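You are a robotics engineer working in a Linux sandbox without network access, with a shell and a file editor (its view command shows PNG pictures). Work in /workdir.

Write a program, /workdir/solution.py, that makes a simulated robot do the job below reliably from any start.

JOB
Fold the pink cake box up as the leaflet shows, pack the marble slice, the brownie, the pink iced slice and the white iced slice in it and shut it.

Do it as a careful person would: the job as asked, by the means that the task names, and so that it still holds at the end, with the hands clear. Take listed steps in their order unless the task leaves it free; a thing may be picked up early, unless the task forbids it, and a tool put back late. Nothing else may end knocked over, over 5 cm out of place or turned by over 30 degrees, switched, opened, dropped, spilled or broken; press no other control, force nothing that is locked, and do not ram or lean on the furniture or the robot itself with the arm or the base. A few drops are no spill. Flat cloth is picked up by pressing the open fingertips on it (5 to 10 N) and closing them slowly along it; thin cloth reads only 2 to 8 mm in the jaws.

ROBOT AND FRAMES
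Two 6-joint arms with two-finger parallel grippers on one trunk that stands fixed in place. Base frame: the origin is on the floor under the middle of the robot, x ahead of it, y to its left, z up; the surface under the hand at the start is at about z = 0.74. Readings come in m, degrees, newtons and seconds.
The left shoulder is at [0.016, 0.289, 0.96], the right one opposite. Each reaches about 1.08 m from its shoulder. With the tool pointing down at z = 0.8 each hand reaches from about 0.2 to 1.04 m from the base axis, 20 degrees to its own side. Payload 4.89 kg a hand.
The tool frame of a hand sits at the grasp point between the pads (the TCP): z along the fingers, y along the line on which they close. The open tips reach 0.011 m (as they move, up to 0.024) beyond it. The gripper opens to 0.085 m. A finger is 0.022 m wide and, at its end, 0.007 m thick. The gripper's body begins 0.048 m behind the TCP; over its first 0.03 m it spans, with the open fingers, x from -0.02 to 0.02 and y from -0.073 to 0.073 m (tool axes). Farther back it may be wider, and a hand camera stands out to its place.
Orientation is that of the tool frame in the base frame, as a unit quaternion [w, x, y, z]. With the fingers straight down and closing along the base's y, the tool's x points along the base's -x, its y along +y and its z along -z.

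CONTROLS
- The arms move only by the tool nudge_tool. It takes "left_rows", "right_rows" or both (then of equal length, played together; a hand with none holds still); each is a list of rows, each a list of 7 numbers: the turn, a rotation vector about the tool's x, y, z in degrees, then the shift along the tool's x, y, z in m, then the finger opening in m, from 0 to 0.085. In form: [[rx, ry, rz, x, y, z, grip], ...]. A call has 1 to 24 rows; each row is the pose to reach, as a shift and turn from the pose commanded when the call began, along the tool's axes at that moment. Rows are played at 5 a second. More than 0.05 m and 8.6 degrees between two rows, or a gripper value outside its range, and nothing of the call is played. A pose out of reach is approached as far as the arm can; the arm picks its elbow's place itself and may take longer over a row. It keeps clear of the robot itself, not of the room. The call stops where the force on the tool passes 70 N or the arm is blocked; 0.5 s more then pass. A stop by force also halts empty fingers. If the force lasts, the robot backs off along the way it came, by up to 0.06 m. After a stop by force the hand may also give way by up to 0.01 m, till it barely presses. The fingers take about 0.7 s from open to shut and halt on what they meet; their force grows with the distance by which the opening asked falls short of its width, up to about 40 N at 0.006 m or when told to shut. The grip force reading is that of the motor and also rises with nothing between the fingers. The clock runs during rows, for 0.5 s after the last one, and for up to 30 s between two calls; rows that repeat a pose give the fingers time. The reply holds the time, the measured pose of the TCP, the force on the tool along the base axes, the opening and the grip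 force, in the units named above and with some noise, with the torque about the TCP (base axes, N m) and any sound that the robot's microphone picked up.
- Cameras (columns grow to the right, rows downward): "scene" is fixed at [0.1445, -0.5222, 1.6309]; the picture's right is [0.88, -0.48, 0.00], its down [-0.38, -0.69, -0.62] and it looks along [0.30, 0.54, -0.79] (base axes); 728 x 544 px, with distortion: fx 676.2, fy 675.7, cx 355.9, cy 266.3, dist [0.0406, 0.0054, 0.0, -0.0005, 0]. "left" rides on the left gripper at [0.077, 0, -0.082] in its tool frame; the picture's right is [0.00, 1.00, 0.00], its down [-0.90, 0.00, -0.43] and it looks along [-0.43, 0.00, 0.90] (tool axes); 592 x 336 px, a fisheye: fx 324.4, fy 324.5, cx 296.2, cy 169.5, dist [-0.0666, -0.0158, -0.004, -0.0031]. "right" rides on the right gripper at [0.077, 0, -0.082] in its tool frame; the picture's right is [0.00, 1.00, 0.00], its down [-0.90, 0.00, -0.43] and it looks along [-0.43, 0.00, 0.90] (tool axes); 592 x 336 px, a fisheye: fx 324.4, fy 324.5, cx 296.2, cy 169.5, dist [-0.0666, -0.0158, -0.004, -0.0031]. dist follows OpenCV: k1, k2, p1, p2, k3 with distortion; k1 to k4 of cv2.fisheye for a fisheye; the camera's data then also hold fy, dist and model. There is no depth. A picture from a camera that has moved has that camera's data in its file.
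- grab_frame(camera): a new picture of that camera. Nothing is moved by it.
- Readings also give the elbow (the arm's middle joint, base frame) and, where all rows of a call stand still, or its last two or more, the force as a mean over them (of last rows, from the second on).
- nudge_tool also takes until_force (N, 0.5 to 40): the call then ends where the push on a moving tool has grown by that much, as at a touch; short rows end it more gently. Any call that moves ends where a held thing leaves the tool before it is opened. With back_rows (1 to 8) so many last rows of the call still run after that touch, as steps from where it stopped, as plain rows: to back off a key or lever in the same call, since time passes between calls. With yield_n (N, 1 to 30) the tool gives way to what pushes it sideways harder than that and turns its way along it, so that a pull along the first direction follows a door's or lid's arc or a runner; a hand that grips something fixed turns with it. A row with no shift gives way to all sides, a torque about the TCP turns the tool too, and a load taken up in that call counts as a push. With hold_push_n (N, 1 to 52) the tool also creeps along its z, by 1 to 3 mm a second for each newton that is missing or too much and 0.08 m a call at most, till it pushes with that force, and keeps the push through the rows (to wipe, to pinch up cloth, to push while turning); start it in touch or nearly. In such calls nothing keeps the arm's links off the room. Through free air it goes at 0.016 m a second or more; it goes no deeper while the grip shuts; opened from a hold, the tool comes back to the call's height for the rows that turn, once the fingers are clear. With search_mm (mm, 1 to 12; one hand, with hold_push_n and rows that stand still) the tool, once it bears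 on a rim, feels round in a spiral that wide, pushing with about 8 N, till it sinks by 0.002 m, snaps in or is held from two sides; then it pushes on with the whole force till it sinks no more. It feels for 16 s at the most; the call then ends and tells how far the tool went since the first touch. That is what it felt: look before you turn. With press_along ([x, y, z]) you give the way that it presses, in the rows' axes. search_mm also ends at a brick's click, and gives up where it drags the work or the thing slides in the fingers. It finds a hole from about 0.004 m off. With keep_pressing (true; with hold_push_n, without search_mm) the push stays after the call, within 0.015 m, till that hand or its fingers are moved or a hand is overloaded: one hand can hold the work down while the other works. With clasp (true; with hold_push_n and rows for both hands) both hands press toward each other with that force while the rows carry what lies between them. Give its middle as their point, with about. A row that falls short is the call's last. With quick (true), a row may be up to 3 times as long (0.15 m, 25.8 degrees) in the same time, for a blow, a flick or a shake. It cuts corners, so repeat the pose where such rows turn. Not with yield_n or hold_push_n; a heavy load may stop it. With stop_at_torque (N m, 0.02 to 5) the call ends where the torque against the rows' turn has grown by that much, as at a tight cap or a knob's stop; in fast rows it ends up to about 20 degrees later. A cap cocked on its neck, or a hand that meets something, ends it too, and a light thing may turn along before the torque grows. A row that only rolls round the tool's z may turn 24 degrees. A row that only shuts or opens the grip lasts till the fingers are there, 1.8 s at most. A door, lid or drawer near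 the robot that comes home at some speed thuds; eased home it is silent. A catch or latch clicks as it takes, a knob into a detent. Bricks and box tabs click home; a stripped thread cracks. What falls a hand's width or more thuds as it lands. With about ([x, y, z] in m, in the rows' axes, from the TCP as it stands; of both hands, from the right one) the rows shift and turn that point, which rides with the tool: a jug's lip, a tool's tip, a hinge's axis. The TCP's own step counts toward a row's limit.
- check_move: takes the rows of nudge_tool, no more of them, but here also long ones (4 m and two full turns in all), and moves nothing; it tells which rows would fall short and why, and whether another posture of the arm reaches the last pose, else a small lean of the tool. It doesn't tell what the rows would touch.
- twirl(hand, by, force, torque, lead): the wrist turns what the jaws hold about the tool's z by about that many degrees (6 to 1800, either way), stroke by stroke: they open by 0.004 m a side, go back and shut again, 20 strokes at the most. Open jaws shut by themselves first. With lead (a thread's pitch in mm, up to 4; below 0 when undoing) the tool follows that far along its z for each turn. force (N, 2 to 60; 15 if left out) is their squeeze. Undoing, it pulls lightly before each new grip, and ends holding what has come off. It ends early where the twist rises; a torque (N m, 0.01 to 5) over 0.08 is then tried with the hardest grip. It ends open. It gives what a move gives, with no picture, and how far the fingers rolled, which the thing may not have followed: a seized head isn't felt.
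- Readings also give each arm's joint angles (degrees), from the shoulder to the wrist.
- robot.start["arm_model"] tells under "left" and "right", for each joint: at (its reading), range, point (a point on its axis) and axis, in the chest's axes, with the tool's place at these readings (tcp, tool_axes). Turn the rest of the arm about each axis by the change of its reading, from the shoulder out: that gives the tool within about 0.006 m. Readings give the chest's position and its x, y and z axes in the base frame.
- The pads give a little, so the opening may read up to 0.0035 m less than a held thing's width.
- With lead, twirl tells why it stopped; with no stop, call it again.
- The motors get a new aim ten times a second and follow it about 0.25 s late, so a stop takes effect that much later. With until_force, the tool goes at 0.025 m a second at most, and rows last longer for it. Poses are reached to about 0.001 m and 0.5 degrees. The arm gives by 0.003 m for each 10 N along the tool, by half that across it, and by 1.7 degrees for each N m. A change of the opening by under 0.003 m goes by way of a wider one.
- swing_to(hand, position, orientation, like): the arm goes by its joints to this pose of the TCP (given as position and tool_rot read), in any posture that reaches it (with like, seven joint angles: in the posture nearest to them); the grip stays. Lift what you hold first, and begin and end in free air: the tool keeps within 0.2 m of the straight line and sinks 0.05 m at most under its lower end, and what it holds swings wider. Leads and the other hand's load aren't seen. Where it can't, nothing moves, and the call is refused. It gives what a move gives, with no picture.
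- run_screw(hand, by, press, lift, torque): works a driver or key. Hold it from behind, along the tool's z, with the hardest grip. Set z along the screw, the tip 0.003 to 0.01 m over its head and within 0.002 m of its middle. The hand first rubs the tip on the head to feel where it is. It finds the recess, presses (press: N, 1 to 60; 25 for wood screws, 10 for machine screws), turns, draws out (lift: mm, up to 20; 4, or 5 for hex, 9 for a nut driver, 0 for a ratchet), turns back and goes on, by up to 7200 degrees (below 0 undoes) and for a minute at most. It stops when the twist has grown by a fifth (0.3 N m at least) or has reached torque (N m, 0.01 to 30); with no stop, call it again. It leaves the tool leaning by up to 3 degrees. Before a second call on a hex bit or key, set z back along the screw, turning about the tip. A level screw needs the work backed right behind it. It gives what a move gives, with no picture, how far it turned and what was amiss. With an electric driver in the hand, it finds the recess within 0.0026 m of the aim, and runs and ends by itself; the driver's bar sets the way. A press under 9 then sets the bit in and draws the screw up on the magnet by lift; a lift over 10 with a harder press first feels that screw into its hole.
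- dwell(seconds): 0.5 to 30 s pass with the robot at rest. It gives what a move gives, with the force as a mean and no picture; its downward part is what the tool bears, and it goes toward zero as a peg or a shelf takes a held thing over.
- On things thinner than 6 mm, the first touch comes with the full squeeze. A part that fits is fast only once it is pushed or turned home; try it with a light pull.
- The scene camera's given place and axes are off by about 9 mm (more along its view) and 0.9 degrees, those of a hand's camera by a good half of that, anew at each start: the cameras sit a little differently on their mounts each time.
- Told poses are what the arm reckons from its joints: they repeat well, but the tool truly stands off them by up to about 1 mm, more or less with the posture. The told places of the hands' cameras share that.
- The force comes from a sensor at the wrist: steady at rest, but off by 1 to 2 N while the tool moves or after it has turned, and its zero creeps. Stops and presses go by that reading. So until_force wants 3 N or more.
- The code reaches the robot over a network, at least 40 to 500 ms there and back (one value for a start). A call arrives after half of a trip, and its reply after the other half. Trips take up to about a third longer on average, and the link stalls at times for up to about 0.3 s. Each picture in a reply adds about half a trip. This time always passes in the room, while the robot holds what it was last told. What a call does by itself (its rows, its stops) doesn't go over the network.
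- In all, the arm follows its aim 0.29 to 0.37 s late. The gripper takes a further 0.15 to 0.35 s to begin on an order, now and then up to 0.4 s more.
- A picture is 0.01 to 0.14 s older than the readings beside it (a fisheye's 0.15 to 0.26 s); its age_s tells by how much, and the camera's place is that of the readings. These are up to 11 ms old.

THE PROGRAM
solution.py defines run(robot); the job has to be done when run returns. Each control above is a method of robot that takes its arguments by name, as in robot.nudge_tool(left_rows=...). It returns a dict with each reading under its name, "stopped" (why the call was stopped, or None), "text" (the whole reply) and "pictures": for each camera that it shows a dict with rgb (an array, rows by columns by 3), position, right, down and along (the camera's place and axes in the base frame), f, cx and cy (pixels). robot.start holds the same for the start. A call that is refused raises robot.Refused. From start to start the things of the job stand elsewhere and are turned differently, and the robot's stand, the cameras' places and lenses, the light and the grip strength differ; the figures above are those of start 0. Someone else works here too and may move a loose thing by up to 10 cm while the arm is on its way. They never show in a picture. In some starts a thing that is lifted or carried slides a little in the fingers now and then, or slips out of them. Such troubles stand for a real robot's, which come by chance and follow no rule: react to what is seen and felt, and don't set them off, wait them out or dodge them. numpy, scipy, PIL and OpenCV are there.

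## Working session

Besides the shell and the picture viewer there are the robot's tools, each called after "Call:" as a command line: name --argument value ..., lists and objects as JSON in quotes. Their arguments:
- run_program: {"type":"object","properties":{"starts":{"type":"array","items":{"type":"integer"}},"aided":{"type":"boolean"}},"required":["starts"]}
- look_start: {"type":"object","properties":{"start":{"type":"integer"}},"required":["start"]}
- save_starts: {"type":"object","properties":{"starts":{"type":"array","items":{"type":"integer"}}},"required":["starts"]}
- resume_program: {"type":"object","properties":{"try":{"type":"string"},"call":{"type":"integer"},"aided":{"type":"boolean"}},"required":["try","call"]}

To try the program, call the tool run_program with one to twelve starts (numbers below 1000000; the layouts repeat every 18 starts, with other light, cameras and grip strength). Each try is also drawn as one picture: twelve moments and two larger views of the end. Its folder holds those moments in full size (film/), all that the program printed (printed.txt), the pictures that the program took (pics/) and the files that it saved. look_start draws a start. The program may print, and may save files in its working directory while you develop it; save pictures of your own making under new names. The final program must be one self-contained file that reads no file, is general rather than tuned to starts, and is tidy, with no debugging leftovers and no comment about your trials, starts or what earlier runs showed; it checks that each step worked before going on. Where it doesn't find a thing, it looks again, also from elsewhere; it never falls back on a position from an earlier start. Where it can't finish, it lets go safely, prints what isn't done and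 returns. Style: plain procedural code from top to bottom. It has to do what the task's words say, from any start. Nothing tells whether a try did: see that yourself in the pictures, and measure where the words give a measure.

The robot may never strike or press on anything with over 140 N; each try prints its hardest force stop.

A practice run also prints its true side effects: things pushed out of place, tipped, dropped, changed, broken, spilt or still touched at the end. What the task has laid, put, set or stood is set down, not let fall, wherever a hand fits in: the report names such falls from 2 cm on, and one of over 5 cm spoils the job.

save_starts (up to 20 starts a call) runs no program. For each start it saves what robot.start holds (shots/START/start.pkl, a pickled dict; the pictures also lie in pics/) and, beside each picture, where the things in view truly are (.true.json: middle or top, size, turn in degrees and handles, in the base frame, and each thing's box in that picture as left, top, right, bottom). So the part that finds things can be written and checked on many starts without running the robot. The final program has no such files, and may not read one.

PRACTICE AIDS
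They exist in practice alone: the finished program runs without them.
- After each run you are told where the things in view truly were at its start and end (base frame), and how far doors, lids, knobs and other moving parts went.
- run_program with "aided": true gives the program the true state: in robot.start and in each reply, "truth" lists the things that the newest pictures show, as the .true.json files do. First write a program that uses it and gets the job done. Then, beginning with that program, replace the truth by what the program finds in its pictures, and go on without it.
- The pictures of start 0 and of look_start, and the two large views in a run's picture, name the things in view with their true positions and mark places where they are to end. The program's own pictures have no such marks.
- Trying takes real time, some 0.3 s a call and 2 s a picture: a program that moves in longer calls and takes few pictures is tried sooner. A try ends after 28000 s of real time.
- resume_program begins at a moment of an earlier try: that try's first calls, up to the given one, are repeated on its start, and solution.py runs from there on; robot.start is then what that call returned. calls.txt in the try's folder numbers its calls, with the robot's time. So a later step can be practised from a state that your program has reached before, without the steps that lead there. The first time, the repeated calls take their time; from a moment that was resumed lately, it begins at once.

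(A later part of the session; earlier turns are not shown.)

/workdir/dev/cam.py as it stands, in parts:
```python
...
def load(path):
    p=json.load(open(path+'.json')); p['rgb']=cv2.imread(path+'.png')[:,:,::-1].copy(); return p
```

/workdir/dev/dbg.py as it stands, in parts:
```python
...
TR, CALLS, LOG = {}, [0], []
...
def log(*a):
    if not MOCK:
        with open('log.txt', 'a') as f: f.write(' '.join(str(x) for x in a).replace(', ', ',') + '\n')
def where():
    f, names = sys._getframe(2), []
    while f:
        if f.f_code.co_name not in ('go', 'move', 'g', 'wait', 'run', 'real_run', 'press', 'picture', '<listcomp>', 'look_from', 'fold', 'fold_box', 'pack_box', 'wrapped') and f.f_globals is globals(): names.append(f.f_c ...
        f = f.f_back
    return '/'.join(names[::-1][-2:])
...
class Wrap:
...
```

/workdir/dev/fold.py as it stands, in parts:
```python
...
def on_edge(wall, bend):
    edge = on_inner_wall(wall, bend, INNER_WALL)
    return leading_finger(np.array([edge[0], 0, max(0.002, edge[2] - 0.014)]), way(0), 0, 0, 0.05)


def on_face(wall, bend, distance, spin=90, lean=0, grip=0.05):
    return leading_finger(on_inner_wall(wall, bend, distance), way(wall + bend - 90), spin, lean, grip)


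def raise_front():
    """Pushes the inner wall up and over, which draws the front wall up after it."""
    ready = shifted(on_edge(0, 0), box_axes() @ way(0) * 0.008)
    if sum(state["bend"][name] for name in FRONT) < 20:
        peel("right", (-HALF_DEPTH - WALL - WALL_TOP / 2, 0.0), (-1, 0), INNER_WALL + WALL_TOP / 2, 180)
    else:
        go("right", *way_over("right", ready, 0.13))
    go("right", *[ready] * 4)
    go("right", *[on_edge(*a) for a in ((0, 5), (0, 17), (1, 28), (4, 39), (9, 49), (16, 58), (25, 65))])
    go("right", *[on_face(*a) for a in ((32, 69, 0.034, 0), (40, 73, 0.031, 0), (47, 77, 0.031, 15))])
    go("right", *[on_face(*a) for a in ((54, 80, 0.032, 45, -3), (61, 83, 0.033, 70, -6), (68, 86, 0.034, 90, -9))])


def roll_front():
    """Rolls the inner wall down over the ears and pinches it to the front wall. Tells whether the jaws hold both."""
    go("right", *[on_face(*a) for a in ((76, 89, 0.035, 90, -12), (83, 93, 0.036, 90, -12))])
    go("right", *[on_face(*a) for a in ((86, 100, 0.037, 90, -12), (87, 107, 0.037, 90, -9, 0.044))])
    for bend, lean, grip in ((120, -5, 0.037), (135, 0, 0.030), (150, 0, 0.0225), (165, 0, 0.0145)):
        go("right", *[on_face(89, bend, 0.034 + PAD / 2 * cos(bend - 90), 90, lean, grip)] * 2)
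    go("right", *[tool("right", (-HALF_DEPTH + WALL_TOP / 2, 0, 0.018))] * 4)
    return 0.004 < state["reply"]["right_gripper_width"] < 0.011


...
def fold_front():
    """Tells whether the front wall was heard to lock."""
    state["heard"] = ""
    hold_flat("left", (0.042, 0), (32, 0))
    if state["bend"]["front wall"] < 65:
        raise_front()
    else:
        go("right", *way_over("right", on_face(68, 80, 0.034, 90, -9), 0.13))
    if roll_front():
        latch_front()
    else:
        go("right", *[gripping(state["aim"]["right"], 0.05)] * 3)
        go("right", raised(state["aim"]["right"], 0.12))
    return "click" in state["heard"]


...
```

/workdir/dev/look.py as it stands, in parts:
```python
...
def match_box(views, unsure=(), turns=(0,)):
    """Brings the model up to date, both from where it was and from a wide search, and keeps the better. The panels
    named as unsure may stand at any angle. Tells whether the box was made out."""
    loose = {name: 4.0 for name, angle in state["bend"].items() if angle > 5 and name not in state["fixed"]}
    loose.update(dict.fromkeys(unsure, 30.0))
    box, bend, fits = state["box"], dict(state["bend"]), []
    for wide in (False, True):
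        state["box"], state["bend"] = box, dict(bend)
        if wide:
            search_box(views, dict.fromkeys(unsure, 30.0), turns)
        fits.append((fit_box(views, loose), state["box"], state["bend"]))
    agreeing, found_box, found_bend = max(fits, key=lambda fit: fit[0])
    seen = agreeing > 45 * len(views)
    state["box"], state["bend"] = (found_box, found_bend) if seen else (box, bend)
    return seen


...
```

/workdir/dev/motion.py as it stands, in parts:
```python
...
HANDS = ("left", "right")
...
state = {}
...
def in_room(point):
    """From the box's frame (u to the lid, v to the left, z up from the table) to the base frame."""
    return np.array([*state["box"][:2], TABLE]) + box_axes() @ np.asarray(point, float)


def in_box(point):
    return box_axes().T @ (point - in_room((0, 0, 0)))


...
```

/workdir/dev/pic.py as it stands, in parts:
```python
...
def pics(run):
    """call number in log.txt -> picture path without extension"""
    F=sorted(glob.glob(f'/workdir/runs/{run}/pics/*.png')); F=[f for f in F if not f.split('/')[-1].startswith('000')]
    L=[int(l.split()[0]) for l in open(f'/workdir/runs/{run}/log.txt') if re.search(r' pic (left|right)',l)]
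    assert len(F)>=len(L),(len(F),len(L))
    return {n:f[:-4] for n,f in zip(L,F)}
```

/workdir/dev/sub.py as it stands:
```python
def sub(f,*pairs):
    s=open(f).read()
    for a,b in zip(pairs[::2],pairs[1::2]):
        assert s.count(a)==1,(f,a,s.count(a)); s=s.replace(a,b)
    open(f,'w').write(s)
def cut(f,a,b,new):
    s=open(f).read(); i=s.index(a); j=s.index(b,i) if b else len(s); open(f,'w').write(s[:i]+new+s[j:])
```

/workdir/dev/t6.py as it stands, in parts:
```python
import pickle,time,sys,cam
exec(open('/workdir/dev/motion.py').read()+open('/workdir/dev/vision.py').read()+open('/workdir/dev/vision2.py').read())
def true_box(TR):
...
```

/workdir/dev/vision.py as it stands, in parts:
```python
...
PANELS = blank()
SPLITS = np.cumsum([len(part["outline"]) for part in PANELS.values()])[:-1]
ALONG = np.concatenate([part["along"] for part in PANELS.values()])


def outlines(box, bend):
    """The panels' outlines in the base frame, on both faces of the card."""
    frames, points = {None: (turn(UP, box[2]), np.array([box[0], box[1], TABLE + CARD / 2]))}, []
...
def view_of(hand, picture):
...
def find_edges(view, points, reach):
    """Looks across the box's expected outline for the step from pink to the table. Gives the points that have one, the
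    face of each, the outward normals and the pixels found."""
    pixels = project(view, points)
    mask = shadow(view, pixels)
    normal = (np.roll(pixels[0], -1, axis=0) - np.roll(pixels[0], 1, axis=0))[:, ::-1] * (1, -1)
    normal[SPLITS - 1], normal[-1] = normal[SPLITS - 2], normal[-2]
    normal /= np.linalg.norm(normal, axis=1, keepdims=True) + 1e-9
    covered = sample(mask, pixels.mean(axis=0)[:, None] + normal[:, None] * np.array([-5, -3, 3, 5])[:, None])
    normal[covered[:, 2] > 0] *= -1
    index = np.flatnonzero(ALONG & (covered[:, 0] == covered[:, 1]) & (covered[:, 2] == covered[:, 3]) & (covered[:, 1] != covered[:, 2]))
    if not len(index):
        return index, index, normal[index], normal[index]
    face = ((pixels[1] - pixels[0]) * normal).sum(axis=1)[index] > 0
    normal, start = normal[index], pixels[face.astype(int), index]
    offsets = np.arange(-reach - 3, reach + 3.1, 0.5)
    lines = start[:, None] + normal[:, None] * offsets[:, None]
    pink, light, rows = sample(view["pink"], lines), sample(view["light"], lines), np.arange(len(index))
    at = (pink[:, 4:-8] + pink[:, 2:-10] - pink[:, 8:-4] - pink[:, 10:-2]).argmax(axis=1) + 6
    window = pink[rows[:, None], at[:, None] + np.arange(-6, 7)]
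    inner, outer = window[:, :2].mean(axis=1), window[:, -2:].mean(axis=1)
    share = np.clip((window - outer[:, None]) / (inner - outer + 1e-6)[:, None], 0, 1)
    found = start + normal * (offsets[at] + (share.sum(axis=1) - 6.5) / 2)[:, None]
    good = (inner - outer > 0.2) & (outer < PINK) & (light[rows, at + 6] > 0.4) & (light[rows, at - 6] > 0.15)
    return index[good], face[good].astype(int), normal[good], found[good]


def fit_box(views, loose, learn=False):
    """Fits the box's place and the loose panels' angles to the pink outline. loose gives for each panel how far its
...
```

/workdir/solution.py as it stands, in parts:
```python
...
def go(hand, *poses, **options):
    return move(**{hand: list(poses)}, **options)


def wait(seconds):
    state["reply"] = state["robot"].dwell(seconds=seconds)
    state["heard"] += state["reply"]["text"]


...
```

Call:
run_program --starts '[1,2,5,10]' --aided true

```text
start 1: the program ran to its end; ended at 607 s after 342 calls; force stops 0; side effects: none; picture: runs/040_start1/film.png
truly, at the start (base frame, m): pink cake box middle [0.379, 0.143, 0.741], turned -96.0 degrees; marble slice middle [0.378, -0.107, 0.755], turned -161.0 degrees; pink cake box inside top [0.381, 0.143, 0.742], turned -96.0 degrees; brownie middle [0.299, -0.134, 0.755], turned -161.0 degrees; pink iced slice middle [0.331, -0.229, 0.755], turned -161.0 degrees; white iced slice middle [0.411, -0.202, 0.755], turned -161.0 degrees; box leaflet middle [0.864, 0.229, 0.873], turned -86.0 degrees; pink cake box left lid wing middle [0.571, 0.236, 0.741], turned to 0.0 degrees (shut 90.0, open 0.0); pink cake box lid flap middle [0.639, 0.116, 0.741], turned to -0.0 degrees (shut 90.0, open 0.0); pink cake box left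 back ear middle [0.482, 0.255, 0.741], turned to 0.0 degrees (shut 90.0, open 0.0); pink cake box lid middle [0.556, 0.125, 0.741], turned to 0.0 degrees (shut 90.0, open 0.0); pink cake box back wall middle [0.47, 0.134, 0.741], turned to -0.0 degrees (shut 90.0, open 0.0); pink cake box left side middle [0.392, 0.265, 0.741], turned to -0.0 degrees (shut 90.0, open 0.0); blue stoneware crock middle [0.829, 0.595, 0.8], turned -90.0 degrees; pink cake box right lid wing middle [0.548, 0.013, 0.741], turned to 0.0 degrees (shut 90.0, open 0.0); pink cake box right back ear middle [0.456, 0.013, 0.741], turned to 0.0 degrees (shut 90.0, open 0.0)
truly, at the end (base frame, m): pink cake box right lid wing middle [0.435, -0.012, 0.772], turned to 94.9 degrees (shut 90.0, open 0.0); pink cake box left lid wing middle [0.432, 0.169, 0.772], turned to 95.6 degrees (shut 90.0, open 0.0); pink cake box lid middle [0.436, 0.079, 0.791], turned to 93.8 degrees (shut 90.0, open 0.0); pink cake box right side middle [0.432, -0.017, 0.767], turned to 89.7 degrees (shut 90.0, open 0.0); pink cake box left side middle [0.43, 0.175, 0.767], turned to 89.7 degrees (shut 90.0, open 0.0); pink cake box back wall middle [0.496, 0.08, 0.767], turned to 87.8 degrees (shut 90.0, open 0.0); pink cake box wall top middle [0.368, 0.078, 0.793], turned to 95.2 degrees (shut 90.0, open 0.0); pink cake box lid flap middle [0.375, 0.078, 0.768], turned to 86.1 degrees (shut 90.0, open 0.0); pink cake box inner wall middle [0.371, 0.078, 0.767], turned to 84.0 degrees (shut 90.0, open 0.0); pink cake box front wall middle [0.366, 0.078, 0.767], turned to 89.5 degrees (shut 90.0, open 0.0); cake finger tray middle [0.355, -0.168, 0.745], turned -161.0 degrees; box leaflet middle [0.864, 0.229, 0.873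], turned -86.0 degrees
truly, parts that move: pink cake box left lid wing turns from 90 (shut) to 0 (open) degrees: 0 at the start, 0 to 163.3 on the way, 95.6 at the end; pink cake box lid flap turns from 90 (shut) to 0 (open) degrees: -0 at the start, -0 to 124.5 on the way, 86.1 at the end; pink cake box left back ear turns from 90 (shut) to 0 (open) degrees: 0 at the start, -9.2 to 156.4 on the way, 89.5 at the end; pink cake box lid turns from 90 (shut) to 0 (open) degrees: 0 at the start, -0.5 to 93.8 on the way, 93.8 at the end; pink cake box back wall turns from 90 (shut) to 0 (open) degrees: -0 at the start, -2 to 87.8 on the way, 87.8 at the end; pink cake box left side turns from 90 (shut) to 0 (open) degrees: -0 at the start, -0 to 142.2 on the way, 89.7 at the end; pink cake box right lid wing turns from 90 (shut) to 0 (open) degrees: 0 at the start, 0 to 162.8 on the way, 94.9 at the end; pink cake box right back ear turns from 90 (shut) to 0 (open) degrees: 0 at the start, -7.6 to 156.4 on the way, 89.5 at the end

start 2: the program ran to its end; ended at 338 s after 203 calls; force stops 0; side effects: none; picture: runs/040_start2/film.png
truly, at the start (base frame, m): pink cake box middle [0.513, 0.165, 0.741], turned -90.0 degrees; marble slice middle [0.541, -0.116, 0.755], turned -173.0 degrees; pink cake box inside top [0.514, 0.165, 0.742], turned -90.0 degrees; brownie middle [0.458, -0.126, 0.755], turned -173.0 degrees; pink iced slice middle [0.469, -0.225, 0.755], turned -173.0 degrees; white iced slice middle [0.553, -0.216, 0.755], turned -173.0 degrees; pink cake box back wall middle [0.604, 0.165, 0.741], turned to -0.0 degrees (shut 90.0, open 0.0); pink cake box right side middle [0.512, 0.043, 0.741], turned to -0.0 degrees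 (shut 90.0, open 0.0); pink cake box right back ear middle [0.602, 0.043, 0.741], turned to 0.0 degrees (shut 90.0, open 0.0); pink cake box front wall middle [0.422, 0.166, 0.741], turned to -0.0 degrees (shut 90.0, open 0.0); pink cake box lid middle [0.691, 0.165, 0.741], turned to 0.0 degrees (shut 90.0, open 0.0); pink cake box right front ear middle [0.421, 0.044, 0.741], turned to -0.0 degrees (shut 90.0, open 0.0); pink cake box wall top middle [0.394, 0.166, 0.741], turned to -0.0 degrees (shut 90.0, open 0.0); pink cake box left side middle [0.514, 0.288, 0.741], turned to -0.0 degrees (shut 90.0, open 0.0); pink cake box left back ear middle [0.604, 0.287, 0.741], turned to 0.0 degrees (shut 90.0, open 0.0); pink cake box right lid wing middle [0.693, 0.052, 0.741], turned to 0.0 degrees (shut 90.0, open 0.0)
truly, at the end (base frame, m): pink cake box middle [0.528, 0.147, 0.741], turned -90.0 degrees; marble slice middle [0.541, -0.116, 0.755], turned -173.0 degrees; pink cake box inside top [0.529, 0.147, 0.742], turned -90.0 degrees; brownie middle [0.458, -0.126, 0.755], turned -173.0 degrees; pink iced slice middle [0.469, -0.225, 0.755], turned -173.0 degrees; white iced slice middle [0.553, -0.216, 0.755], turned -173.0 degrees; pink cake box right side middle [0.528, 0.047, 0.767], turned to 82.0 degrees (shut 90.0, open 0.0); pink cake box left back ear middle [0.591, 0.218, 0.77], turned to 88.8 degrees (shut 90.0, open 0.0); pink cake box left side middle [0.528, 0.246, 0.767], turned to 82.0 degrees (shut 90.0, open 0.0); pink cake box right front ear middle [0.46, 0.076, 0.771], turned to 80.2 degrees (shut 90.0, open 0.0); pink cake box right back ear middle [0.59, 0.074, 0.77], turned to 89.7 degrees (shut 90.0, open 0.0); pink cake box left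 front ear middle [0.461, 0.218, 0.771], turned to 79.6 degrees (shut 90.0, open 0.0); pink cake box back wall middle [0.619, 0.146, 0.741], turned to 0.1 degrees (shut 90.0, open 0.0); pink cake box inner wall middle [0.414, 0.147, 0.777], turned to 86.8 degrees (shut 90.0, open 0.0); pink cake box left lid wing middle [0.709, 0.258, 0.741], turned to 0.0 degrees (shut 90.0, open 0.0); pink cake box front wall middle [0.438, 0.147, 0.746], turned to 10.6 degrees (shut 90.0, open 0.0)
truly, parts that move: pink cake box back wall turns from 90 (shut) to 0 (open) degrees: -0 at the start, -0 to 0.3 on the way, 0.1 at the end; pink cake box right side turns from 90 (shut) to 0 (open) degrees: -0 at the start, -0.1 to 141.8 on the way, 82 at the end; pink cake box right back ear turns from 90 (shut) to 0 (open) degrees: 0 at the start, -8.3 to 157.4 on the way, 89.7 at the end; pink cake box front wall turns from 90 (shut) to 0 (open) degrees: -0 at the start, -0.1 to 36.5 on the way, 10.6 at the end; pink cake box lid turns from 90 (shut) to 0 (open) degrees: 0 at the start, -0.2 to 0 on the way, -0.2 at the end; pink cake box right front ear turns from 90 (shut) to 0 (open) degrees: -0 at the start, -8.3 to 148.2 on the way, 80.2 at the end; pink cake box wall top turns from 90 (shut) to 0 (open) degrees: -0 at the start, -0 to 20.4 on the way, 7.5 at the end; pink cake box left side turns from 90 (shut) to 0 (open) degrees: -0 at the start, -0 to 142.7 on the way, 82 at the end
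Not done: the front wall did not lock

start 5: the program ran to its end; ended at 408 s after 210 calls; force stops 1, the hardest at 70 N; side effects: none; picture: runs/040_start5/film.png
truly, at the start (base frame, m): pink cake box middle [0.349, 0.169, 0.741], turned -83.0 degrees; marble slice middle [0.363, -0.08, 0.755], turned -110.0 degrees; pink cake box inside top [0.351, 0.17, 0.742], turned -83.0 degrees; brownie middle [0.334, -0.159, 0.755], turned -110.0 degrees; pink iced slice middle [0.428, -0.194, 0.755], turned -110.0 degrees; white iced slice middle [0.457, -0.115, 0.755], turned -110.0 degrees; pink cake box lid middle [0.526, 0.191, 0.741], turned to -0.0 degrees (shut 90.0, open 0.0); pink cake box lid flap middle [0.608, 0.201, 0.741], turned to -0.0 degrees (shut 90.0, open 0.0); pink cake box right lid wing middle [0.543, 0.08, 0.741], turned to 0.0 degrees (shut 90.0, open 0.0); pink cake box left lid wing middle [0.515, 0.303, 0.741], turned to 0.0 degrees (shut 90.0, open 0.0); pink cake box back wall middle [0.44, 0.18, 0.741], turned to -0.0 degrees (shut 90.0, open 0.0); pink cake box right back ear middle [0.454, 0.06, 0.741], turned to 0.0 degrees (shut 90.0, open 0.0); pink cake box left back ear middle [0.424, 0.301, 0.741], turned to 0.0 degrees (shut 90.0, open 0.0); box leaflet middle [0.86, 0.248, 0.873], turned -86.0 degrees; cake finger tray middle [0.396, -0.137, 0.745], turned -110.0 degrees; pink cake box right side middle [0.364, 0.048, 0.741], turned to -0.0 degrees (shut 90.0, open 0.0)
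truly, at the end (base frame, m): pink cake box middle [0.434, 0.176, 0.741], turned -90.0 degrees; marble slice middle [0.363, -0.08, 0.755], turned -110.0 degrees; pink cake box inside top [0.435, 0.176, 0.742], turned -90.0 degrees; brownie middle [0.334, -0.159, 0.755], turned -110.0 degrees; pink iced slice middle [0.428, -0.194, 0.755], turned -110.0 degrees; white iced slice middle [0.457, -0.115, 0.755], turned -110.0 degrees; pink cake box right back ear middle [0.496, 0.103, 0.771], turned to 89.8 degrees (shut 90.0, open 0.0); pink cake box left back ear middle [0.497, 0.248, 0.77], turned to 88.3 degrees (shut 90.0, open 0.0); pink cake box left side middle [0.434, 0.275, 0.767], turned to 81.7 degrees (shut 90.0, open 0.0); pink cake box right side middle [0.433, 0.076, 0.767], turned to 81.1 degrees (shut 90.0, open 0.0); pink cake box left front ear middle [0.368, 0.247, 0.771], turned to 81.7 degrees (shut 90.0, open 0.0); pink cake box right front ear middle [0.367, 0.104, 0.771], turned to 81.6 degrees (shut 90.0, open 0.0); pink cake box back wall middle [0.525, 0.175, 0.741], turned to 0.2 degrees (shut 90.0, open 0.0); pink cake box right lid wing middle [0.614, 0.063, 0.741], turned to 0.2 degrees (shut 90.0, open 0.0); pink cake box left lid wing middle [0.615, 0.287, 0.741], turned to 0.0 degrees (shut 90.0, open 0.0); pink cake box inner wall middle [0.319, 0.176, 0.774], turned to 90.6 degrees (shut 90.0, open 0.0)
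truly, parts that move: pink cake box lid turns from 90 (shut) to 0 (open) degrees: -0 at the start, -0.4 to -0 on the way, -0.2 at the end; pink cake box lid flap turns from 90 (shut) to 0 (open) degrees: -0 at the start, -0 to 0.2 on the way, 0.2 at the end; pink cake box right lid wing turns from 90 (shut) to 0 (open) degrees: 0 at the start, 0 to 0.3 on the way, 0.2 at the end; pink cake box left lid wing turns from 90 (shut) to 0 (open) degrees: 0 at the start, -0.1 to 0 on the way, 0 at the end; pink cake box back wall turns from 90 (shut) to 0 (open) degrees: -0 at the start, -0 to 0.4 on the way, 0.2 at the end; pink cake box right back ear turns from 90 (shut) to 0 (open) degrees: 0 at the start, -6.4 to 157.1 on the way, 89.8 at the end; pink cake box left back ear turns from 90 (shut) to 0 (open) degrees: 0 at the start, -8 to 155 on the way, 88.3 at the end; pink cake box right side turns from 90 (shut) to 0 (open) degrees: -0 at the start, -0.1 to 140.8 on the way, 81.1 at the end
Not done: the front wall did not lock

start 10: the program ran to its end; ended at 396 s after 203 calls; force stops 0; side effects: none; picture: runs/040_start10/film.png
truly, at the start (base frame, m): pink cake box middle [0.462, 0.215, 0.741], turned -75.0 degrees; marble slice middle [0.491, -0.175, 0.755], turned 20.0 degrees; pink cake box inside top [0.463, 0.216, 0.742], turned -75.0 degrees; brownie middle [0.57, -0.147, 0.755], turned 20.0 degrees; pink iced slice middle [0.537, -0.053, 0.755], turned 20.0 degrees; white iced slice middle [0.458, -0.081, 0.755], turned 20.0 degrees; pink cake box lid middle [0.634, 0.263, 0.741], turned to -0.0 degrees (shut 90.0, open 0.0); pink cake box lid flap middle [0.714, 0.285, 0.741], turned to -0.0 degrees (shut 90.0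, open 0.0); pink cake box right lid wing middle [0.667, 0.156, 0.741], turned to 0.0 degrees (shut 90.0, open 0.0); pink cake box back wall middle [0.55, 0.24, 0.741], turned to -0.0 degrees (shut 90.0, open 0.0); pink cake box left lid wing middle [0.607, 0.372, 0.741], turned to 0.0 degrees (shut 90.0, open 0.0); pink cake box right back ear middle [0.581, 0.122, 0.741], turned to 0.0 degrees (shut 90.0, open 0.0); cake finger tray middle [0.514, -0.114, 0.745], turned 20.0 degrees; pink cake box left back ear middle [0.517, 0.357, 0.741], turned to 0.0 degrees (shut 90.0, open 0.0); pink cake box right side middle [0.495, 0.098, 0.741], turned to -0.0 degrees (shut 90.0, open 0.0); box leaflet middle [0.96, 0.156, 0.873], turned -91.0 degrees
truly, at the end (base frame, m): pink cake box middle [0.534, 0.208, 0.741], turned -83.0 degrees; marble slice middle [0.491, -0.175, 0.755], turned 20.0 degrees; pink cake box inside top [0.535, 0.208, 0.742], turned -83.0 degrees; brownie middle [0.57, -0.147, 0.755], turned 20.0 degrees; pink iced slice middle [0.537, -0.053, 0.755], turned 20.0 degrees; white iced slice middle [0.458, -0.081, 0.755], turned 20.0 degrees; pink cake box left back ear middle [0.588, 0.287, 0.771], turned to 89.6 degrees (shut 90.0, open 0.0); pink cake box right back ear middle [0.605, 0.144, 0.77], turned to 89.1 degrees (shut 90.0, open 0.0); pink cake box left side middle [0.523, 0.307, 0.767], turned to 80.6 degrees (shut 90.0, open 0.0); pink cake box right side middle [0.545, 0.109, 0.767], turned to 82.9 degrees (shut 90.0, open 0.0); pink cake box right front ear middle [0.476, 0.13, 0.77], turned to 80.9 degrees (shut 90.0, open 0.0); pink cake box left front ear middle [0.459, 0.271, 0.771], turned to 80.5 degrees (shut 90.0, open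 0.0); pink cake box back wall middle [0.624, 0.218, 0.741], turned to 0.2 degrees (shut 90.0, open 0.0); pink cake box left lid wing middle [0.701, 0.34, 0.741], turned to 0.0 degrees (shut 90.0, open 0.0); pink cake box inner wall middle [0.419, 0.195, 0.775], turned to 89.1 degrees (shut 90.0, open 0.0); pink cake box right lid wing middle [0.727, 0.117, 0.741], turned to 0.1 degrees (shut 90.0, open 0.0)
truly, parts that move: pink cake box lid turns from 90 (shut) to 0 (open) degrees: -0 at the start, -0.6 to -0 on the way, -0.6 at the end; pink cake box lid flap turns from 90 (shut) to 0 (open) degrees: -0 at the start, -0 to 0.2 on the way, 0.2 at the end; pink cake box right lid wing turns from 90 (shut) to 0 (open) degrees: 0 at the start, 0 to 0.1 on the way, 0.1 at the end; pink cake box back wall turns from 90 (shut) to 0 (open) degrees: -0 at the start, -0 to 0.6 on the way, 0.2 at the end; pink cake box left lid wing turns from 90 (shut) to 0 (open) degrees: 0 at the start, -0.1 to 0 on the way, 0 at the end; pink cake box right back ear turns from 90 (shut) to 0 (open) degrees: 0 at the start, -10.5 to 155.5 on the way, 89.1 at the end; pink cake box left back ear turns from 90 (shut) to 0 (open) degrees: 0 at the start, -7.8 to 156.8 on the way, 89.6 at the end; pink cake box right side turns from 90 (shut) to 0 (open) degrees: -0 at the start, -0.1 to 142.9 on the way, 82.9 at the end
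Not done: the front wall did not lock
```

```bash
cd /workdir/runs; for s in 1 2 5 10; do echo "== $s"; grep "raise_front\|roll_front" 040_start$s/log.txt | sed 's/fold_front\///; s/raise_front/RF/; s/Fl\[[^]]*\] //; s/ [lr][a-z]*=[0-9]*//g' | cut -c1-120 | sed -n 4,13p; done; grep MATCH 040_start2/log.txt | grep "MATCH [2-9]\|MATCH 10" | cut -c1-250
```

```text
== 1
115 RF/peel t204 R[-183.0,-0.0,0.7] g0.0 Fr[-9,0,4] |
116 RF/peel t206 R[-167.4,-0.1,37.2] g0.0 Fr[-6,0,3] | box=[0,0,1]/0/t0 fw=-0 iw=30 wt=16
117 RF/peel t207 R[-191.1,0.3,4.8] g0.0 | fw=0 iw=10 wt=2
118 RF t209 R[-190.9,-28.0,2.9] g50.0 |
119 RF t211 R[-124.9,-28.1,65.4] g49.7 | fw=21 iw=56 wt=17
120 RF t212 R[-97.7,-26.9,76.0] g50.0 | fw=43 iw=67 wt=16
121 RF t215 R[-79.7,0.5,66.2] g49.7 | fw=55 iw=85 wt=15
122 roll_front t216 R[-57.7,0.4,55.9] g50.0 | fw=72 iw=88
123 roll_front t218 R[-53.4,0.3,44.5] g44.0 | fw=76 iw=101 wt=14
124 roll_front t220 R[-49.9,0.0,37.1] g37.3 | fw=86 iw=110 wt=13
== 2
115 RF/peel t196 R[-181.7,0.2,0.0] g0.0 Fr[-8,0,4] |
116 RF/peel t198 R[-166.1,-0.0,36.5] g0.0 Fr[-7,0,3] | box=[3,1,1]/0/t0 fw=-0 iw=28 wt=18
117 RF/peel t199 R[-190.8,0.0,5.1] g0.0 | fw=0 iw=9 wt=3
118 RF t201 R[-193.2,-28.6,1.4] g49.9 |
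119 RF t203 R[-127.1,-28.5,64.4] g49.9 | fw=18 iw=53 wt=20
120 RF t204 R[-99.5,-27.5,74.2] g49.9 | fw=37 iw=68
121 RF t207 R[-81.0,0.6,64.9] g49.9 | fw=26 iw=60 wt=15
122 roll_front t208 R[-60.8,-0.2,53.8] g49.9 | iw=95 wt=19
123 roll_front t210 R[-53.6,0.1,44.9] g44.1 | iw=117 wt=17
124 roll_front t211 R[-50.6,-0.3,37.2] g37.1 | fw=23 iw=127 wt=16
== 5
122 RF/peel t239 R[-181.1,-1.1,0.4] g0.0 Fr[-7,0,3] | box=[1,0,1]/0/t0 fw=-0
123 RF/peel t241 R[-165.2,-0.8,37.1] g0.0 Fr[-6,0,3] | box=[2,0,1]/0/t0 iw=32 wt=15
124 RF/peel t243 R[-190.7,-0.1,4.4] g0.0 | fw=0 iw=11 wt=1
125 RF t245 R[-192.0,-28.2,2.0] g50.3 |
126 RF t247 R[-127.2,-27.8,65.0] g50.3 | fw=18 iw=56 wt=17
127 RF t249 R[-99.2,-26.2,75.7] g50.3 | fw=38 iw=70 wt=16
128 RF t252 R[-80.9,0.3,66.1] g50.7 | fw=26 iw=65 wt=11
129 roll_front t253 R[-60.5,0.8,54.9] g50.7 | iw=100 wt=15
130 roll_front t255 R[-52.5,0.7,45.9] g44.1 | fw=29 iw=119 wt=14
131 roll_front t257 R[-49.8,0.9,38.6] g37.2 | fw=26 iw=130 wt=13
== 10
115 RF/peel t230 R[-181.9,0.3,0.5] g0.0 Fr[-8,-1,3] |
116 RF/peel t232 R[-166.8,0.0,37.0] g0.0 Fr[-7,0,2] | box=[2,-2,1]/-1/t0 fw=-0 iw=28 wt=17
117 RF/peel t234 R[-191.7,0.2,4.5] g0.0 | fw=0 iw=9 wt=3
118 RF t236 R[-191.3,-28.9,2.6] g49.9 |
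119 RF t238 R[-125.4,-28.7,65.4] g49.9 | fw=20 iw=54 wt=19
120 RF t240 R[-98.7,-27.7,75.5] g49.9 | fw=41 iw=66 wt=18
121 RF t243 R[-79.8,-0.2,65.8] g49.9 | fw=30 iw=62 wt=10
122 roll_front t244 R[-59.3,0.0,55.2] g50.4 Fr[-3,1,2] | fw=32 iw=98 wt=17
123 roll_front t246 R[-54.4,0.2,49.1] g46.0/4N Fr[-10,0,8] | fw=35 iw=108
124 roll_front t248 R[-49.4,-0.1,38.6] g36.8 | fw=28 iw=128 wt=15
   MATCH 10 True [1231,1234] [0.5137,0.168,-0.2274] true at [-0.7,-3.0] 
   MATCH 2 True [554,554] [0.5184,0.1463,0.0168] true at [0.6,0.7] 
   MATCH 2 True [554,554] [0.5182,0.1463,0.0089] true at [0.8,0.7] 
   MATCH 2 True [590,590] [0.5188,0.1461,-0.0047] true at [1.2,-0.1] ls=87(84)
   MATCH 2 True [619,618] [0.5197,0.1464,-0.0312] true at [1.3,0.6] ls=86(84) rs=86(83)
   MATCH 2 True [597,598] [0.5205,0.1466,0.061] true at [0.5,0.4] ls=88(84) lfe=81(80) lbe=100(89) rs=86(83)
   MATCH 2 True [584,584] [0.5211,0.1474,-0.004] true at [0.9,0.6] ls=88(84) lfe=81(80) lbe=106(89) rs=86(84) rfe=81(80) rbe=95(90)
   MATCH 2 True [495,565] [0.5227,0.147,-0.0757] true at [1.3,1.0] fw=15(3) wt=32(8) iw=64(85) ls=85(82) lfe=82(80) lbe=106(89) rs=85(83) rfe=82(80) rbe=93(90)
   MATCH 2 True [477,549] [0.5238,0.1469,-0.1575] true at [1.2,0.1] fw=14(16) wt=34(11) iw=65(87) ls=86(82) lfe=81(80) lbe=107(89) rs=85(82) rfe=82(80) rbe=94(90)
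   MATCH 2 True [532,564] [0.5252,0.1468,-0.1924] true at [1.8,0.2] fw=10(11) wt=-32(8) iw=127(87) ls=85(82) lfe=81(80) lbe=92(89) rs=85(82) rfe=82(80) rbe=94(90)
   MATCH 2 True [646,654] [0.5255,0.1467,-0.2834] true at [2.5,0.3] fw=8(11) wt=85(8) iw=11(87) ls=85(82) lfe=82(80) lbe=90(89) rs=84(82) rfe=83(80) rbe=93(90)
```

```bash
cd /workdir/runs; for s in 1 2 5 10; do grep SAVED 040_start$s/log.txt | tr -d '\n' | sed 's/   SAVED//g'; echo; done; head -3 040_start2/calls.txt | cut -c1-150; tail -2 040_start2/calls.txt | cut -c1-150; grep -n "STOP" 040_start5/log.txt | grep -v "peel" | cut -c1-220; grep "box=" 040_start1/log.txt | grep -v "box=\[-\?[0-3],-\?[0-3],"  | cut -c1-200; grep "HELD\|SLICE" 040_start1/log.txt | tail -42 | sed 's/pack.//; s/ t[0-9]* / /; s/F[lr]\[[^]]*\] //' | cut -c1-130
```

```text
 34 38 56 74 90 106 140 158 176 194 208 321 342
 34 38 56 74 90 106 134 157 180 203
 34 41 45 63 81 97 113 141 164 187 210
 34 38 56 74 90 106 134 157 180 203
1 2.9 s nudge_tool
2 4.0 s dwell
3 4.1 s grab_frame
202 337.4 s grab_frame
203 337.6 s grab_frame
36:30 make_room/slide_blank t49 STOP(stopped in row 3 (left hand)) L[106.5,104.8,1.3] g0.0 Fl[-5,-2,-1] R[-94.6,-123.2,2.1] g0.0 | box=[-81,-2,1]/0/t0 lw=0 rbe=1 rfe=1 rs=0
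1 find_things/find_blank t3 L[500.1,240.2,299.5] g85.3 Fl[2,1,4] R[449.6,-260.4,279.9] g85.3 Fr[1,4,2] | brownie=[299,-134,15]/-71/t0 cft=[355,-168,5]/-71/t0 ms=[378,-107,15]/-71/t0 box=[379,143,1]/-6
30 make_room/slide_blank t46 L[183.7,111.5,1.6] g0.0 Fl[-1,-1,15] R[-16.2,-120.0,1.9] g0.0 Fr[-3,4,12] | box=[-4,1,1]/0/t0
130 fold_front/latch_front t230 R[-63.1,0.3,17.1] g10.5 | box=[-4,1,1]/0/t0 fw=90 iw=125 wt=47
135 fold_front/latch_front t241 Fl[-1,1,49] R[-65.0,0.8,17.3] g30.5 <heard: click,click> | box=[-4,2,3]/1/t2 bw=-2 iw=83 ls=90 rs=90 wt=97
136 fold_front/latch_front t243 L[-3.4,172.5,100.4] g0.0 | box=[-8,2,1]/1/t0 bw=-0 iw=84 wt=96
306 pack/place_slice t544 Fl[1,0,3] R[2.8,-135.1,83.5] g60.5/15N HELD[1,0,19] | brownie=[1,-39,13]/1/t0 ms=[1,3,13]/-1/t0 box=[0,-65,1]/-0/t0 bw=38 pis=[0,-83,13]/1/t0 wis=[2,-136,83]/-0/t0
221 place_slice STOP(stopped in row 15 (right han) R[2.4,64.4,11.9] g60.5/15N HELD[0,0,17] | ms=[2,64,13]/-0/t0
   SLICE marble slice 0.03 [0.431,0.206,2.5] err [-0.1,-0.8,1.5]
   SLICE brownie 0.2 [0.299,-0.135,109.5] err [0.0,-1.0,0.5]
   SLICE brownie 0.04 [0.3,-0.135,109.5] err [0.8,-1.0,0.5]
235 pick_slice R[-135.1,-275.1,13.5] g60.5/14N HELD[2,0,16] | brownie=[-137,-276,16]/-72/t0
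236 pick_slice R[-135.5,-275.3,59.2] g60.5/14N HELD[1,0,17] | brownie=[-137,-276,61]/-72/t0
237 place_slice R[3.8,-135.3,83.8] g60.5/15N Fr[1,3,1] HELD[0,1,16] | brownie=[3,-136,86]/-0/t0
238 place_slice R[3.2,21.2,83.3] g60.5/15N Fr[0,3,0] HELD[1,1,17] | brownie=[2,20,85]/-0/t0
240 place_slice R[3.8,21.2,51.0] g60.5/15N Fr[0,3,2] HELD[1,0,17] | brownie=[3,20,53]/-0/t0
241 place_slice STOP(stopped in row 15 (right han) R[3.7,21.2,11.3] g60.5/15N HELD[1,0,17] | brownie=[3,20,13]/-0/t0
   SLICE brownie 0.03 [0.433,0.165,0.5] err [-0.3,2.2,-0.5]
   SLICE pink iced slice 0.04 [0.334,-0.23,-72.0] err [2.6,-1.1,-1.0]
252 pick_slice R[-103.4,-370.9,13.8] g59.9/14N HELD[3,0,16] | pis=[-107,-372,17]/-73/t0
253 pick_slice R[-103.6,-370.9,59.5] g59.9/15N HELD[3,0,16] | pis=[-107,-372,62]/-73/t0
254 place_slice R[3.0,-134.8,84.3] g59.9/15N Fr[1,3,1] HELD[2,1,16] | pis=[2,-137,87]/-0/t0
255 place_slice R[2.3,-21.4,84.2] g59.9/15N HELD[2,1,16] | pis=[2,-24,87]/-0/t0
257 place_slice R[3.1,-21.2,51.0] g59.9/15N Fr[1,3,1] HELD[2,1,16] | pis=[3,-24,54]/-0/t0
258 place_slice STOP(stopped in row 15 (right han) R[2.6,-21.2,10.3] g59.9/15N HELD[2,0,16] | pis=[3,-24,13]/-0/t0
   SLICE pink iced slice 0.03 [0.434,0.119,0.0] err [1.4,0.2,-1.0]
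   SLICE white iced slice 0.04 [0.413,-0.202,110.5] err [2.4,0.1,1.5]
269 pick_slice R[-23.2,-344.1,13.7] g60.5/18N HELD[3,0,16] | wis=[-26,-345,16]/-71/t0
270 pick_slice R[-23.3,-344.3,58.7] g60.5/18N HELD[3,0,16] | wis=[-26,-345,61]/-71/t0
271 place_slice R[3.7,-135.4,84.2] g60.5/18N Fr[1,3,1] HELD[2,0,17] | wis=[3,-138,86]/-1/t0
272 place_slice R[3.0,-64.6,83.5] g60.5/18N Fr[1,3,1] HELD[3,0,17] | wis=[3,-68,85]/-1/t0
274 place_slice R[3.6,-64.6,51.4] g60.5/18N Fr[1,3,1] HELD[3,1,17] | wis=[3,-68,53]/-1/t0
275 place_slice STOP(stopped in row 15 (right han) R[3.4,-64.6,11.7] g60.5/18N HELD[3,1,17] | wis=[3,-68,13]/-1/t0
   SLICE white iced slice 0.03 [0.435,0.075,0.0] err [1.2,0.3,0.0]
   SLICE white iced slice 0.2 [0.208,-0.078,-20.0] err [-225.7,-153.2,-20.0]
   SLICE white iced slice 0.04 None err 
   SLICE white iced slice 0.2 [0.211,-0.083,135.5] err [-223.3,-158.5,-44.5]
   SLICE white iced slice 0.04 None err 
   SLICE white iced slice 0.2 None err 
   SLICE white iced slice 0.2 [0.435,0.081,0.0] err [1.0,6.2,0.0]
   SLICE white iced slice 0.04 [0.435,0.076,0.0] err [1.0,1.2,0.0]
304 pick_slice R[4.2,-66.9,13.6] g60.5/14N HELD[1,0,18] | pis=[2,-24,13]/-0/t0 wis=[4,-68,14]/-1/t0
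305 pick_slice R[3.8,-67.0,59.0] g60.5/15N HELD[1,1,19] | wis=[3,-68,59]/-1/t0
306 place_slice R[2.8,-135.1,83.5] g60.5/15N HELD[1,0,19] | brownie=[1,-39,13]/1/t0 ms=[1,3,13]/-1/t0 box=[0,-65,1]/-0/t0 bw=38 pi
307 place_slice R[2.6,-64.6,83.5] g60.5/14N HELD[0,1,19] | wis=[2,-65,83]/-0/t0
309 place_slice R[2.9,-64.6,83.6] g60.5/14N HELD[1,1,19] | wis=[2,-65,83]/-0/t0
311 place_slice R[2.9,-64.3,51.4] g60.5/14N HELD[1,1,19] | wis=[2,-65,51]/-0/t0
312 place_slice STOP(stopped in row 15 (right han) R[3.4,-64.4,13.6] g60.5/14N HELD[0,0,19] | wis=[3,-64,13]/-0/t0
   SLICE white iced slice 0.03 [0.436,0.012,1.0] err [0.9,-0.2,0.0]
```

```bash
cd /workdir/dev; sed -n 33,38p ../runs/040_start5/log.txt | cut -c1-200; python3 - <<'EOF'
from sub import *
sub('vision.py','''    face = ((pixels[1] - pixels[0]) * normal).sum(axis=1)[index] > 0
    normal, start = normal[index], pixels[face.astype(int), index]
''','''    face = np.linalg.norm(points[:, index] - view["position"], axis=2).argmin(axis=0)
    normal, start = normal[index], pixels[face, index]
''','face[good].astype(int)','face[good]')
EOF
python3 t8.py | cut -c1-160 | grep -v "^right\|rot mount"
cat > t10.py <<'EOF'
import pickle,sys,cam,pic,glob,re
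exec(open('/workdir/dev/motion.py').read()+open('/workdir/dev/vision.py').read()+open('/workdir/dev/vision2.py').read()+open('/workdir/dev/look.py').read())
def ab(n): return ''.join(w[0] for w in n.split()) if ' ' in n else n
for run in sys.argv[1:]:
    P=pic.pics(run); L=open(f'/workdir/runs/{run}/log.txt').read().split('\n')
    V=lambda n:view_of(P[n].split('_')[-1],cam.load(P[n]))
    cal=[int(l.split()[0]) for l in L if 'calibrate pic' in l]; m=[l for l in L if 'MATCH 10' in l][0]
    state.update(bend=dict.fromkeys(PANELS, 0.0), mount={hand: np.zeros(6) for hand in HANDS},box=np.array(eval(re.search(r'\] (\[.*?\]) true',m)[1])),fixed=set())
    fit_box([V(n) for n in cal],{},True); M=state['mount']
    for k,l in enumerate(L):
        if 'SAVED' in l:
            n=int(l.split()[1]); st=pickle.load(open(f'/workdir/runs/{run}/state_{n:03d}.pkl','rb')); m=L[k-1]
            T={a:float(c) for a,b,c in re.findall(r'(\w+)=(-?\d+)\((-?\d+)\)',m)}; state.update(st); state['mount']=M
            true=in_room((*np.array(eval(re.search(r'true at (\[.*?\])',m)[1]))/1000,0))
            for a in state['bend']:
                if ab(a) in T and a not in state['fixed']: state['bend'][a]=T[ab(a)]
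            N=[a for a in state['bend'] if state['bend'][a]>5 and a not in state['fixed']]
            c=fit_box([V(n-1),V(n)],dict.fromkeys(N,10.0))
            print(n,c,(in_box(true)[:2]*1000).round(1),' '.join('%s%+.0f'%(ab(a),state['bend'][a]-T.get(ab(a),np.nan)) for a in N))
EOF
python3 t10.py 040_start1
```

```text
   MATCH 10 True [1106,1101] [0.348,0.1708,367.2225] true at [0.8,-1.9] 
28 make_room/slide_blank t45 L[185.4,112.1,3.7] g0.0 Fl[-5,-2,-2] R[-15.9,-119.7,4.3] g0.0 Fr[-1,2,-3] |
29 make_room/slide_blank t47 L[184.9,112.2,1.0] g0.0 Fl[-8,0,14] R[-15.4,-119.5,1.8] g0.0 Fr[-3,-2,13] | box=[0,0,1]/-0/t0 lw=-0 rs=-0
30 make_room/slide_blank t49 STOP(stopped in row 3 (left hand)) L[106.5,104.8,1.3] g0.0 Fl[-5,-2,-1] R[-94.6,-123.2,2.1] g0.0 | box=[-81,-2,1]/0/t0 lw=0 rbe=1 rfe=1 rs=0
31 make_room/inspect t52 L[49.9,100.1,249.5] g85.1 Fl[-4,-2,-2] R[50.1,-99.0,250.5] g85.1 | box=[-82,-2,1]/0/t0
32 make_room/inspect t53 Fl[-5,-2,-2] |
0 left pos mount [ 2.5 -2.6 -1.6] room [-1.4 -1.2] rms [0.3 0.2 0.1] med px 0.10
0 right pos mount [1.1 2.4 5.6] room [-1.1 -1.2] rms [0.2 0.3 0.2] med px 0.12
9 left pos mount [ 7.3 -0.3 -7.1] room [-0.9  0.5] rms [0.3 0.3 0.3] med px 0.12
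9 right pos mount [ 3.1 -0.1 -5.9] room [-0.7  0.8] rms [0.2 0.3 0.2] med px 0.09
7 left pos mount [ 4.3  5.4 -5.3] room [0.7 0.3] rms [0.2 0.4 0.2] med px 0.08
7 right pos mount [-3.4 12.6 -7.2] room [-0.7 -0.1] rms [0.3 0.6 0.4] med px 0.08
inner wall (-126,93)+0.2 (-140,93)+0.2 (-154,92)+0.0 (-168,91)-0.1 (-173,79)-0.1 (-175,59)-0.1 (-175,46)-0.0 (-173,24)-0.0 (-173,10)-0.0 (-173,-5)+0.0 (-173,-19
lid (122,92)+1.1 (239,-88)+0.8
flap (243,87)+0.1 (257,83)+0.2 (270,80)+0.1 (284,72)-0.1 (284,57)-0.1 (284,42)-0.1 (284,27)-0.1 (284,12)-0.1 (284,-2)-0.1 (284,-17)-0.1 (284,-32)-0.1 (284,-47)-
left side (-58,148)-0.1 (-43,148)-0.0 (-29,148)-0.0 (-14,148)-0.0 (0,148)-0.0 (14,148)-0.0 (29,148)-0.0 (43,148)-0.0 (58,148)-0.1
left wing (126,105)+0.4 (145,123)+0.0 (161,132)+0.2 (177,138)-0.0 (192,138)-0.1 (207,138)-0.1 (220,129)+0.1 (225,115)+0.4 (230,102)+0.6
left front ear (-123,103)+0.1 (-123,118)+0.1 (-123,132)+0.1 (-110,143)+0.1 (-92,147)+0.0 (-77,147)-0.1
left back ear (119,103)+0.0 (119,118)+0.1 (119,132)+0.1 (106,143)+0.0 (89,147)-0.1 (76,147)-0.1
34 551 [-0.1 -0.9] 
38 551 [-0.1 -0.7] 
56 586 [-0.5 -0.7] ls+0
74 593 [-0.  -1.1] ls+0 rs+1
90 578 [-0.5 -1.1] ls+0 lfe-1 lbe+8 rs+1
106 569 [ 0.3 -1.4] ls+0 lfe-0 lbe+7 rs+1 rfe-1 rbe+28
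140 586 [ 0.1 -1.1] fw-2 lbe+7 rbe+16
158 609 [ 2.  -0.3] lw+1 lbe+0 rbe+2
176 625 [ 1.4 -0.9] lw+1 lbe+1 rw+2 rbe+1
194 655 [ 1.7 -1.3] flap-4 lw+1 lbe+0 rw+2 rbe+1
208 387 [ 1.9 -0.8] flap-24 lw+0 lbe+0 rw+0 rbe-0
321 584 [ 2.3 -1.1] bw-1 flap-1 lw-1 lbe+0 rw+0 rbe+1
342 601 [ 2.3 -0.7] bw-4 lid+1 flap+0 lw+119 lbe+0 rw+119 rbe+0
```

```bash
cd /workdir/dev; cat > res.py <<'EOF'
"""res.py 'plan' run:call ... builds a solution.py that carries on from saved states (development only)."""
import sys,pickle,base64,os
S={}
for a in sys.argv[2:]:
    run,n=a.split(':'); n=int(n); t=float([l for l in open(f'/workdir/runs/{run}/calls.txt') if l.split()[0]==str(n)][0].split()[1])
    st=pickle.load(open(f'/workdir/runs/{run}/state_{n:03d}.pkl','rb')); st['heard']=''; S[t]=(n,st)
plan='\n'.join('        '+l for l in sys.argv[1].split('\n'))
open('/workdir/dev/_res.py','w').write(f'''
import base64
def run(robot):
    S = pickle.loads(base64.b64decode({base64.b64encode(pickle.dumps(S))!r}))
    n, st = S[min(S, key=lambda t: abs(t - robot.start['clock']))]; CALLS[0] = n
    state.clear(); state.update(st); state['robot'] = Wrap(robot); wait(0.5)
    try:
{plan}
    except Trouble as trouble:
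        print('Not done:', trouble)
''')
os.system('cd /workdir/dev; ./b.sh dbg.py _res.py')
EOF
python3 - <<'EOF'
from sub import *
sub('vision.py','''ALONG = np.concatenate([part["along"] for part in PANELS.values()])
''','''ALONG = np.concatenate([part["along"] for part in PANELS.values()])
CREASED = np.concatenate([np.any([np.abs(np.cross(part["outline"] - other["hinge"], other["axis"])[:, 2]) < 1e-6
                                  for other in PANELS.values() if other is part or other["parent"] == name], axis=0)
                          for name, part in PANELS.items()])
''','''    face = np.linalg.norm(points[:, index] - view["position"], axis=2).argmin(axis=0)
''','''    face = np.where(CREASED, (pixels * normal).sum(axis=2).argmax(axis=0),
                    np.linalg.norm(points - view["position"], axis=2).argmin(axis=0))[index]
''','''    """Looks across the box's expected outline for the step from pink to the table. Gives the points that have one, the
    face of each, the outward normals and the pixels found."""''','''    """Looks across the box's expected outline for the step from pink to the table. Gives the points that have one, the
    face of each (cut edges are not pink, so there it is the nearer face), the outward normals and the pixels found."""''')
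sub('look.py','''    state["box"], state["bend"] = (found_box, found_bend) if seen else (box, bend)
''','''    found_box[2] = (found_box[2] + 180) % 360 - 180
    state["box"], state["bend"] = (found_box, found_bend) if seen else (box, bend)
''')
cut('fold.py','''    go("right", *[on_edge(*a) for a in ((0, 5)''','''    go("right", *[on_face(*a) for a in ((86, 100''','''    go("right", *[on_edge(*a) for a in ((0, 5), (0, 17), (1, 28), (4, 39), (9, 49), (14, 59), (19, 67))])
    go("right", *[on_face(*a) for a in ((22, 69, 0.03, 0), (26, 68, 0.021, 25, -2), (29, 67, 0.019, 55, -6), (33, 67, 0.019, 90, -10))])
    go("right", *[on_face(wall, 67, 0.019, 90, -10) for wall in (42, 51, 60)])
    go("right", *[on_face(*a, 90, -12) for a in ((68, 69, 0.02), (76, 72, 0.022))])


def roll_front():
    """Rolls the inner wall down over the ears and pinches it to the front wall. Tells whether the jaws hold both."""
    go("right", *[on_face(*a, 90, -12) for a in ((81, 80, 0.027), (85, 90, 0.034))])
''')
sub('fold.py','on_face(68, 80, 0.034, 90, -9), 0.13','on_face(70, 70, 0.022, 90, -12), 0.13')
EOF
python3 t10.py 040_start1 | tail -8; ./b.sh dbg.py;  python3 mockrun.py 2>&1 | cut -c1-260 | grep -v "\]  *$"; python3 res.py 'lock_front()' 040_start2:106 040_start5:113 040_start10:106
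```

```text
106 572 [ 0.3 -1.4] ls+0 lfe-0 lbe+7 rs+1 rfe-1 rbe+28
140 594 [ 0.1 -1.1] fw-1 lbe+7 rbe+16
158 637 [ 1.5 -0.3] lw+1 lbe+2 rbe+3
176 664 [ 0.9 -0.9] lw+1 lbe+2 rw+2 rbe+2
194 672 [ 1.2 -1.3] flap-3 lw+1 lbe+1 rw+2 rbe+2
208 397 [ 1.3 -0.8] flap-26 lw+0 lbe+1 rw+0 rbe+2
321 594 [ 1.8 -1.1] bw-0 flap-1 lw+1 lbe+2 rw+2 rbe+2
342 607 [ 1.6 -0.7] bw-2 lid-1 flap+0 lw-7 lbe+0 rw-4 rbe+0
```

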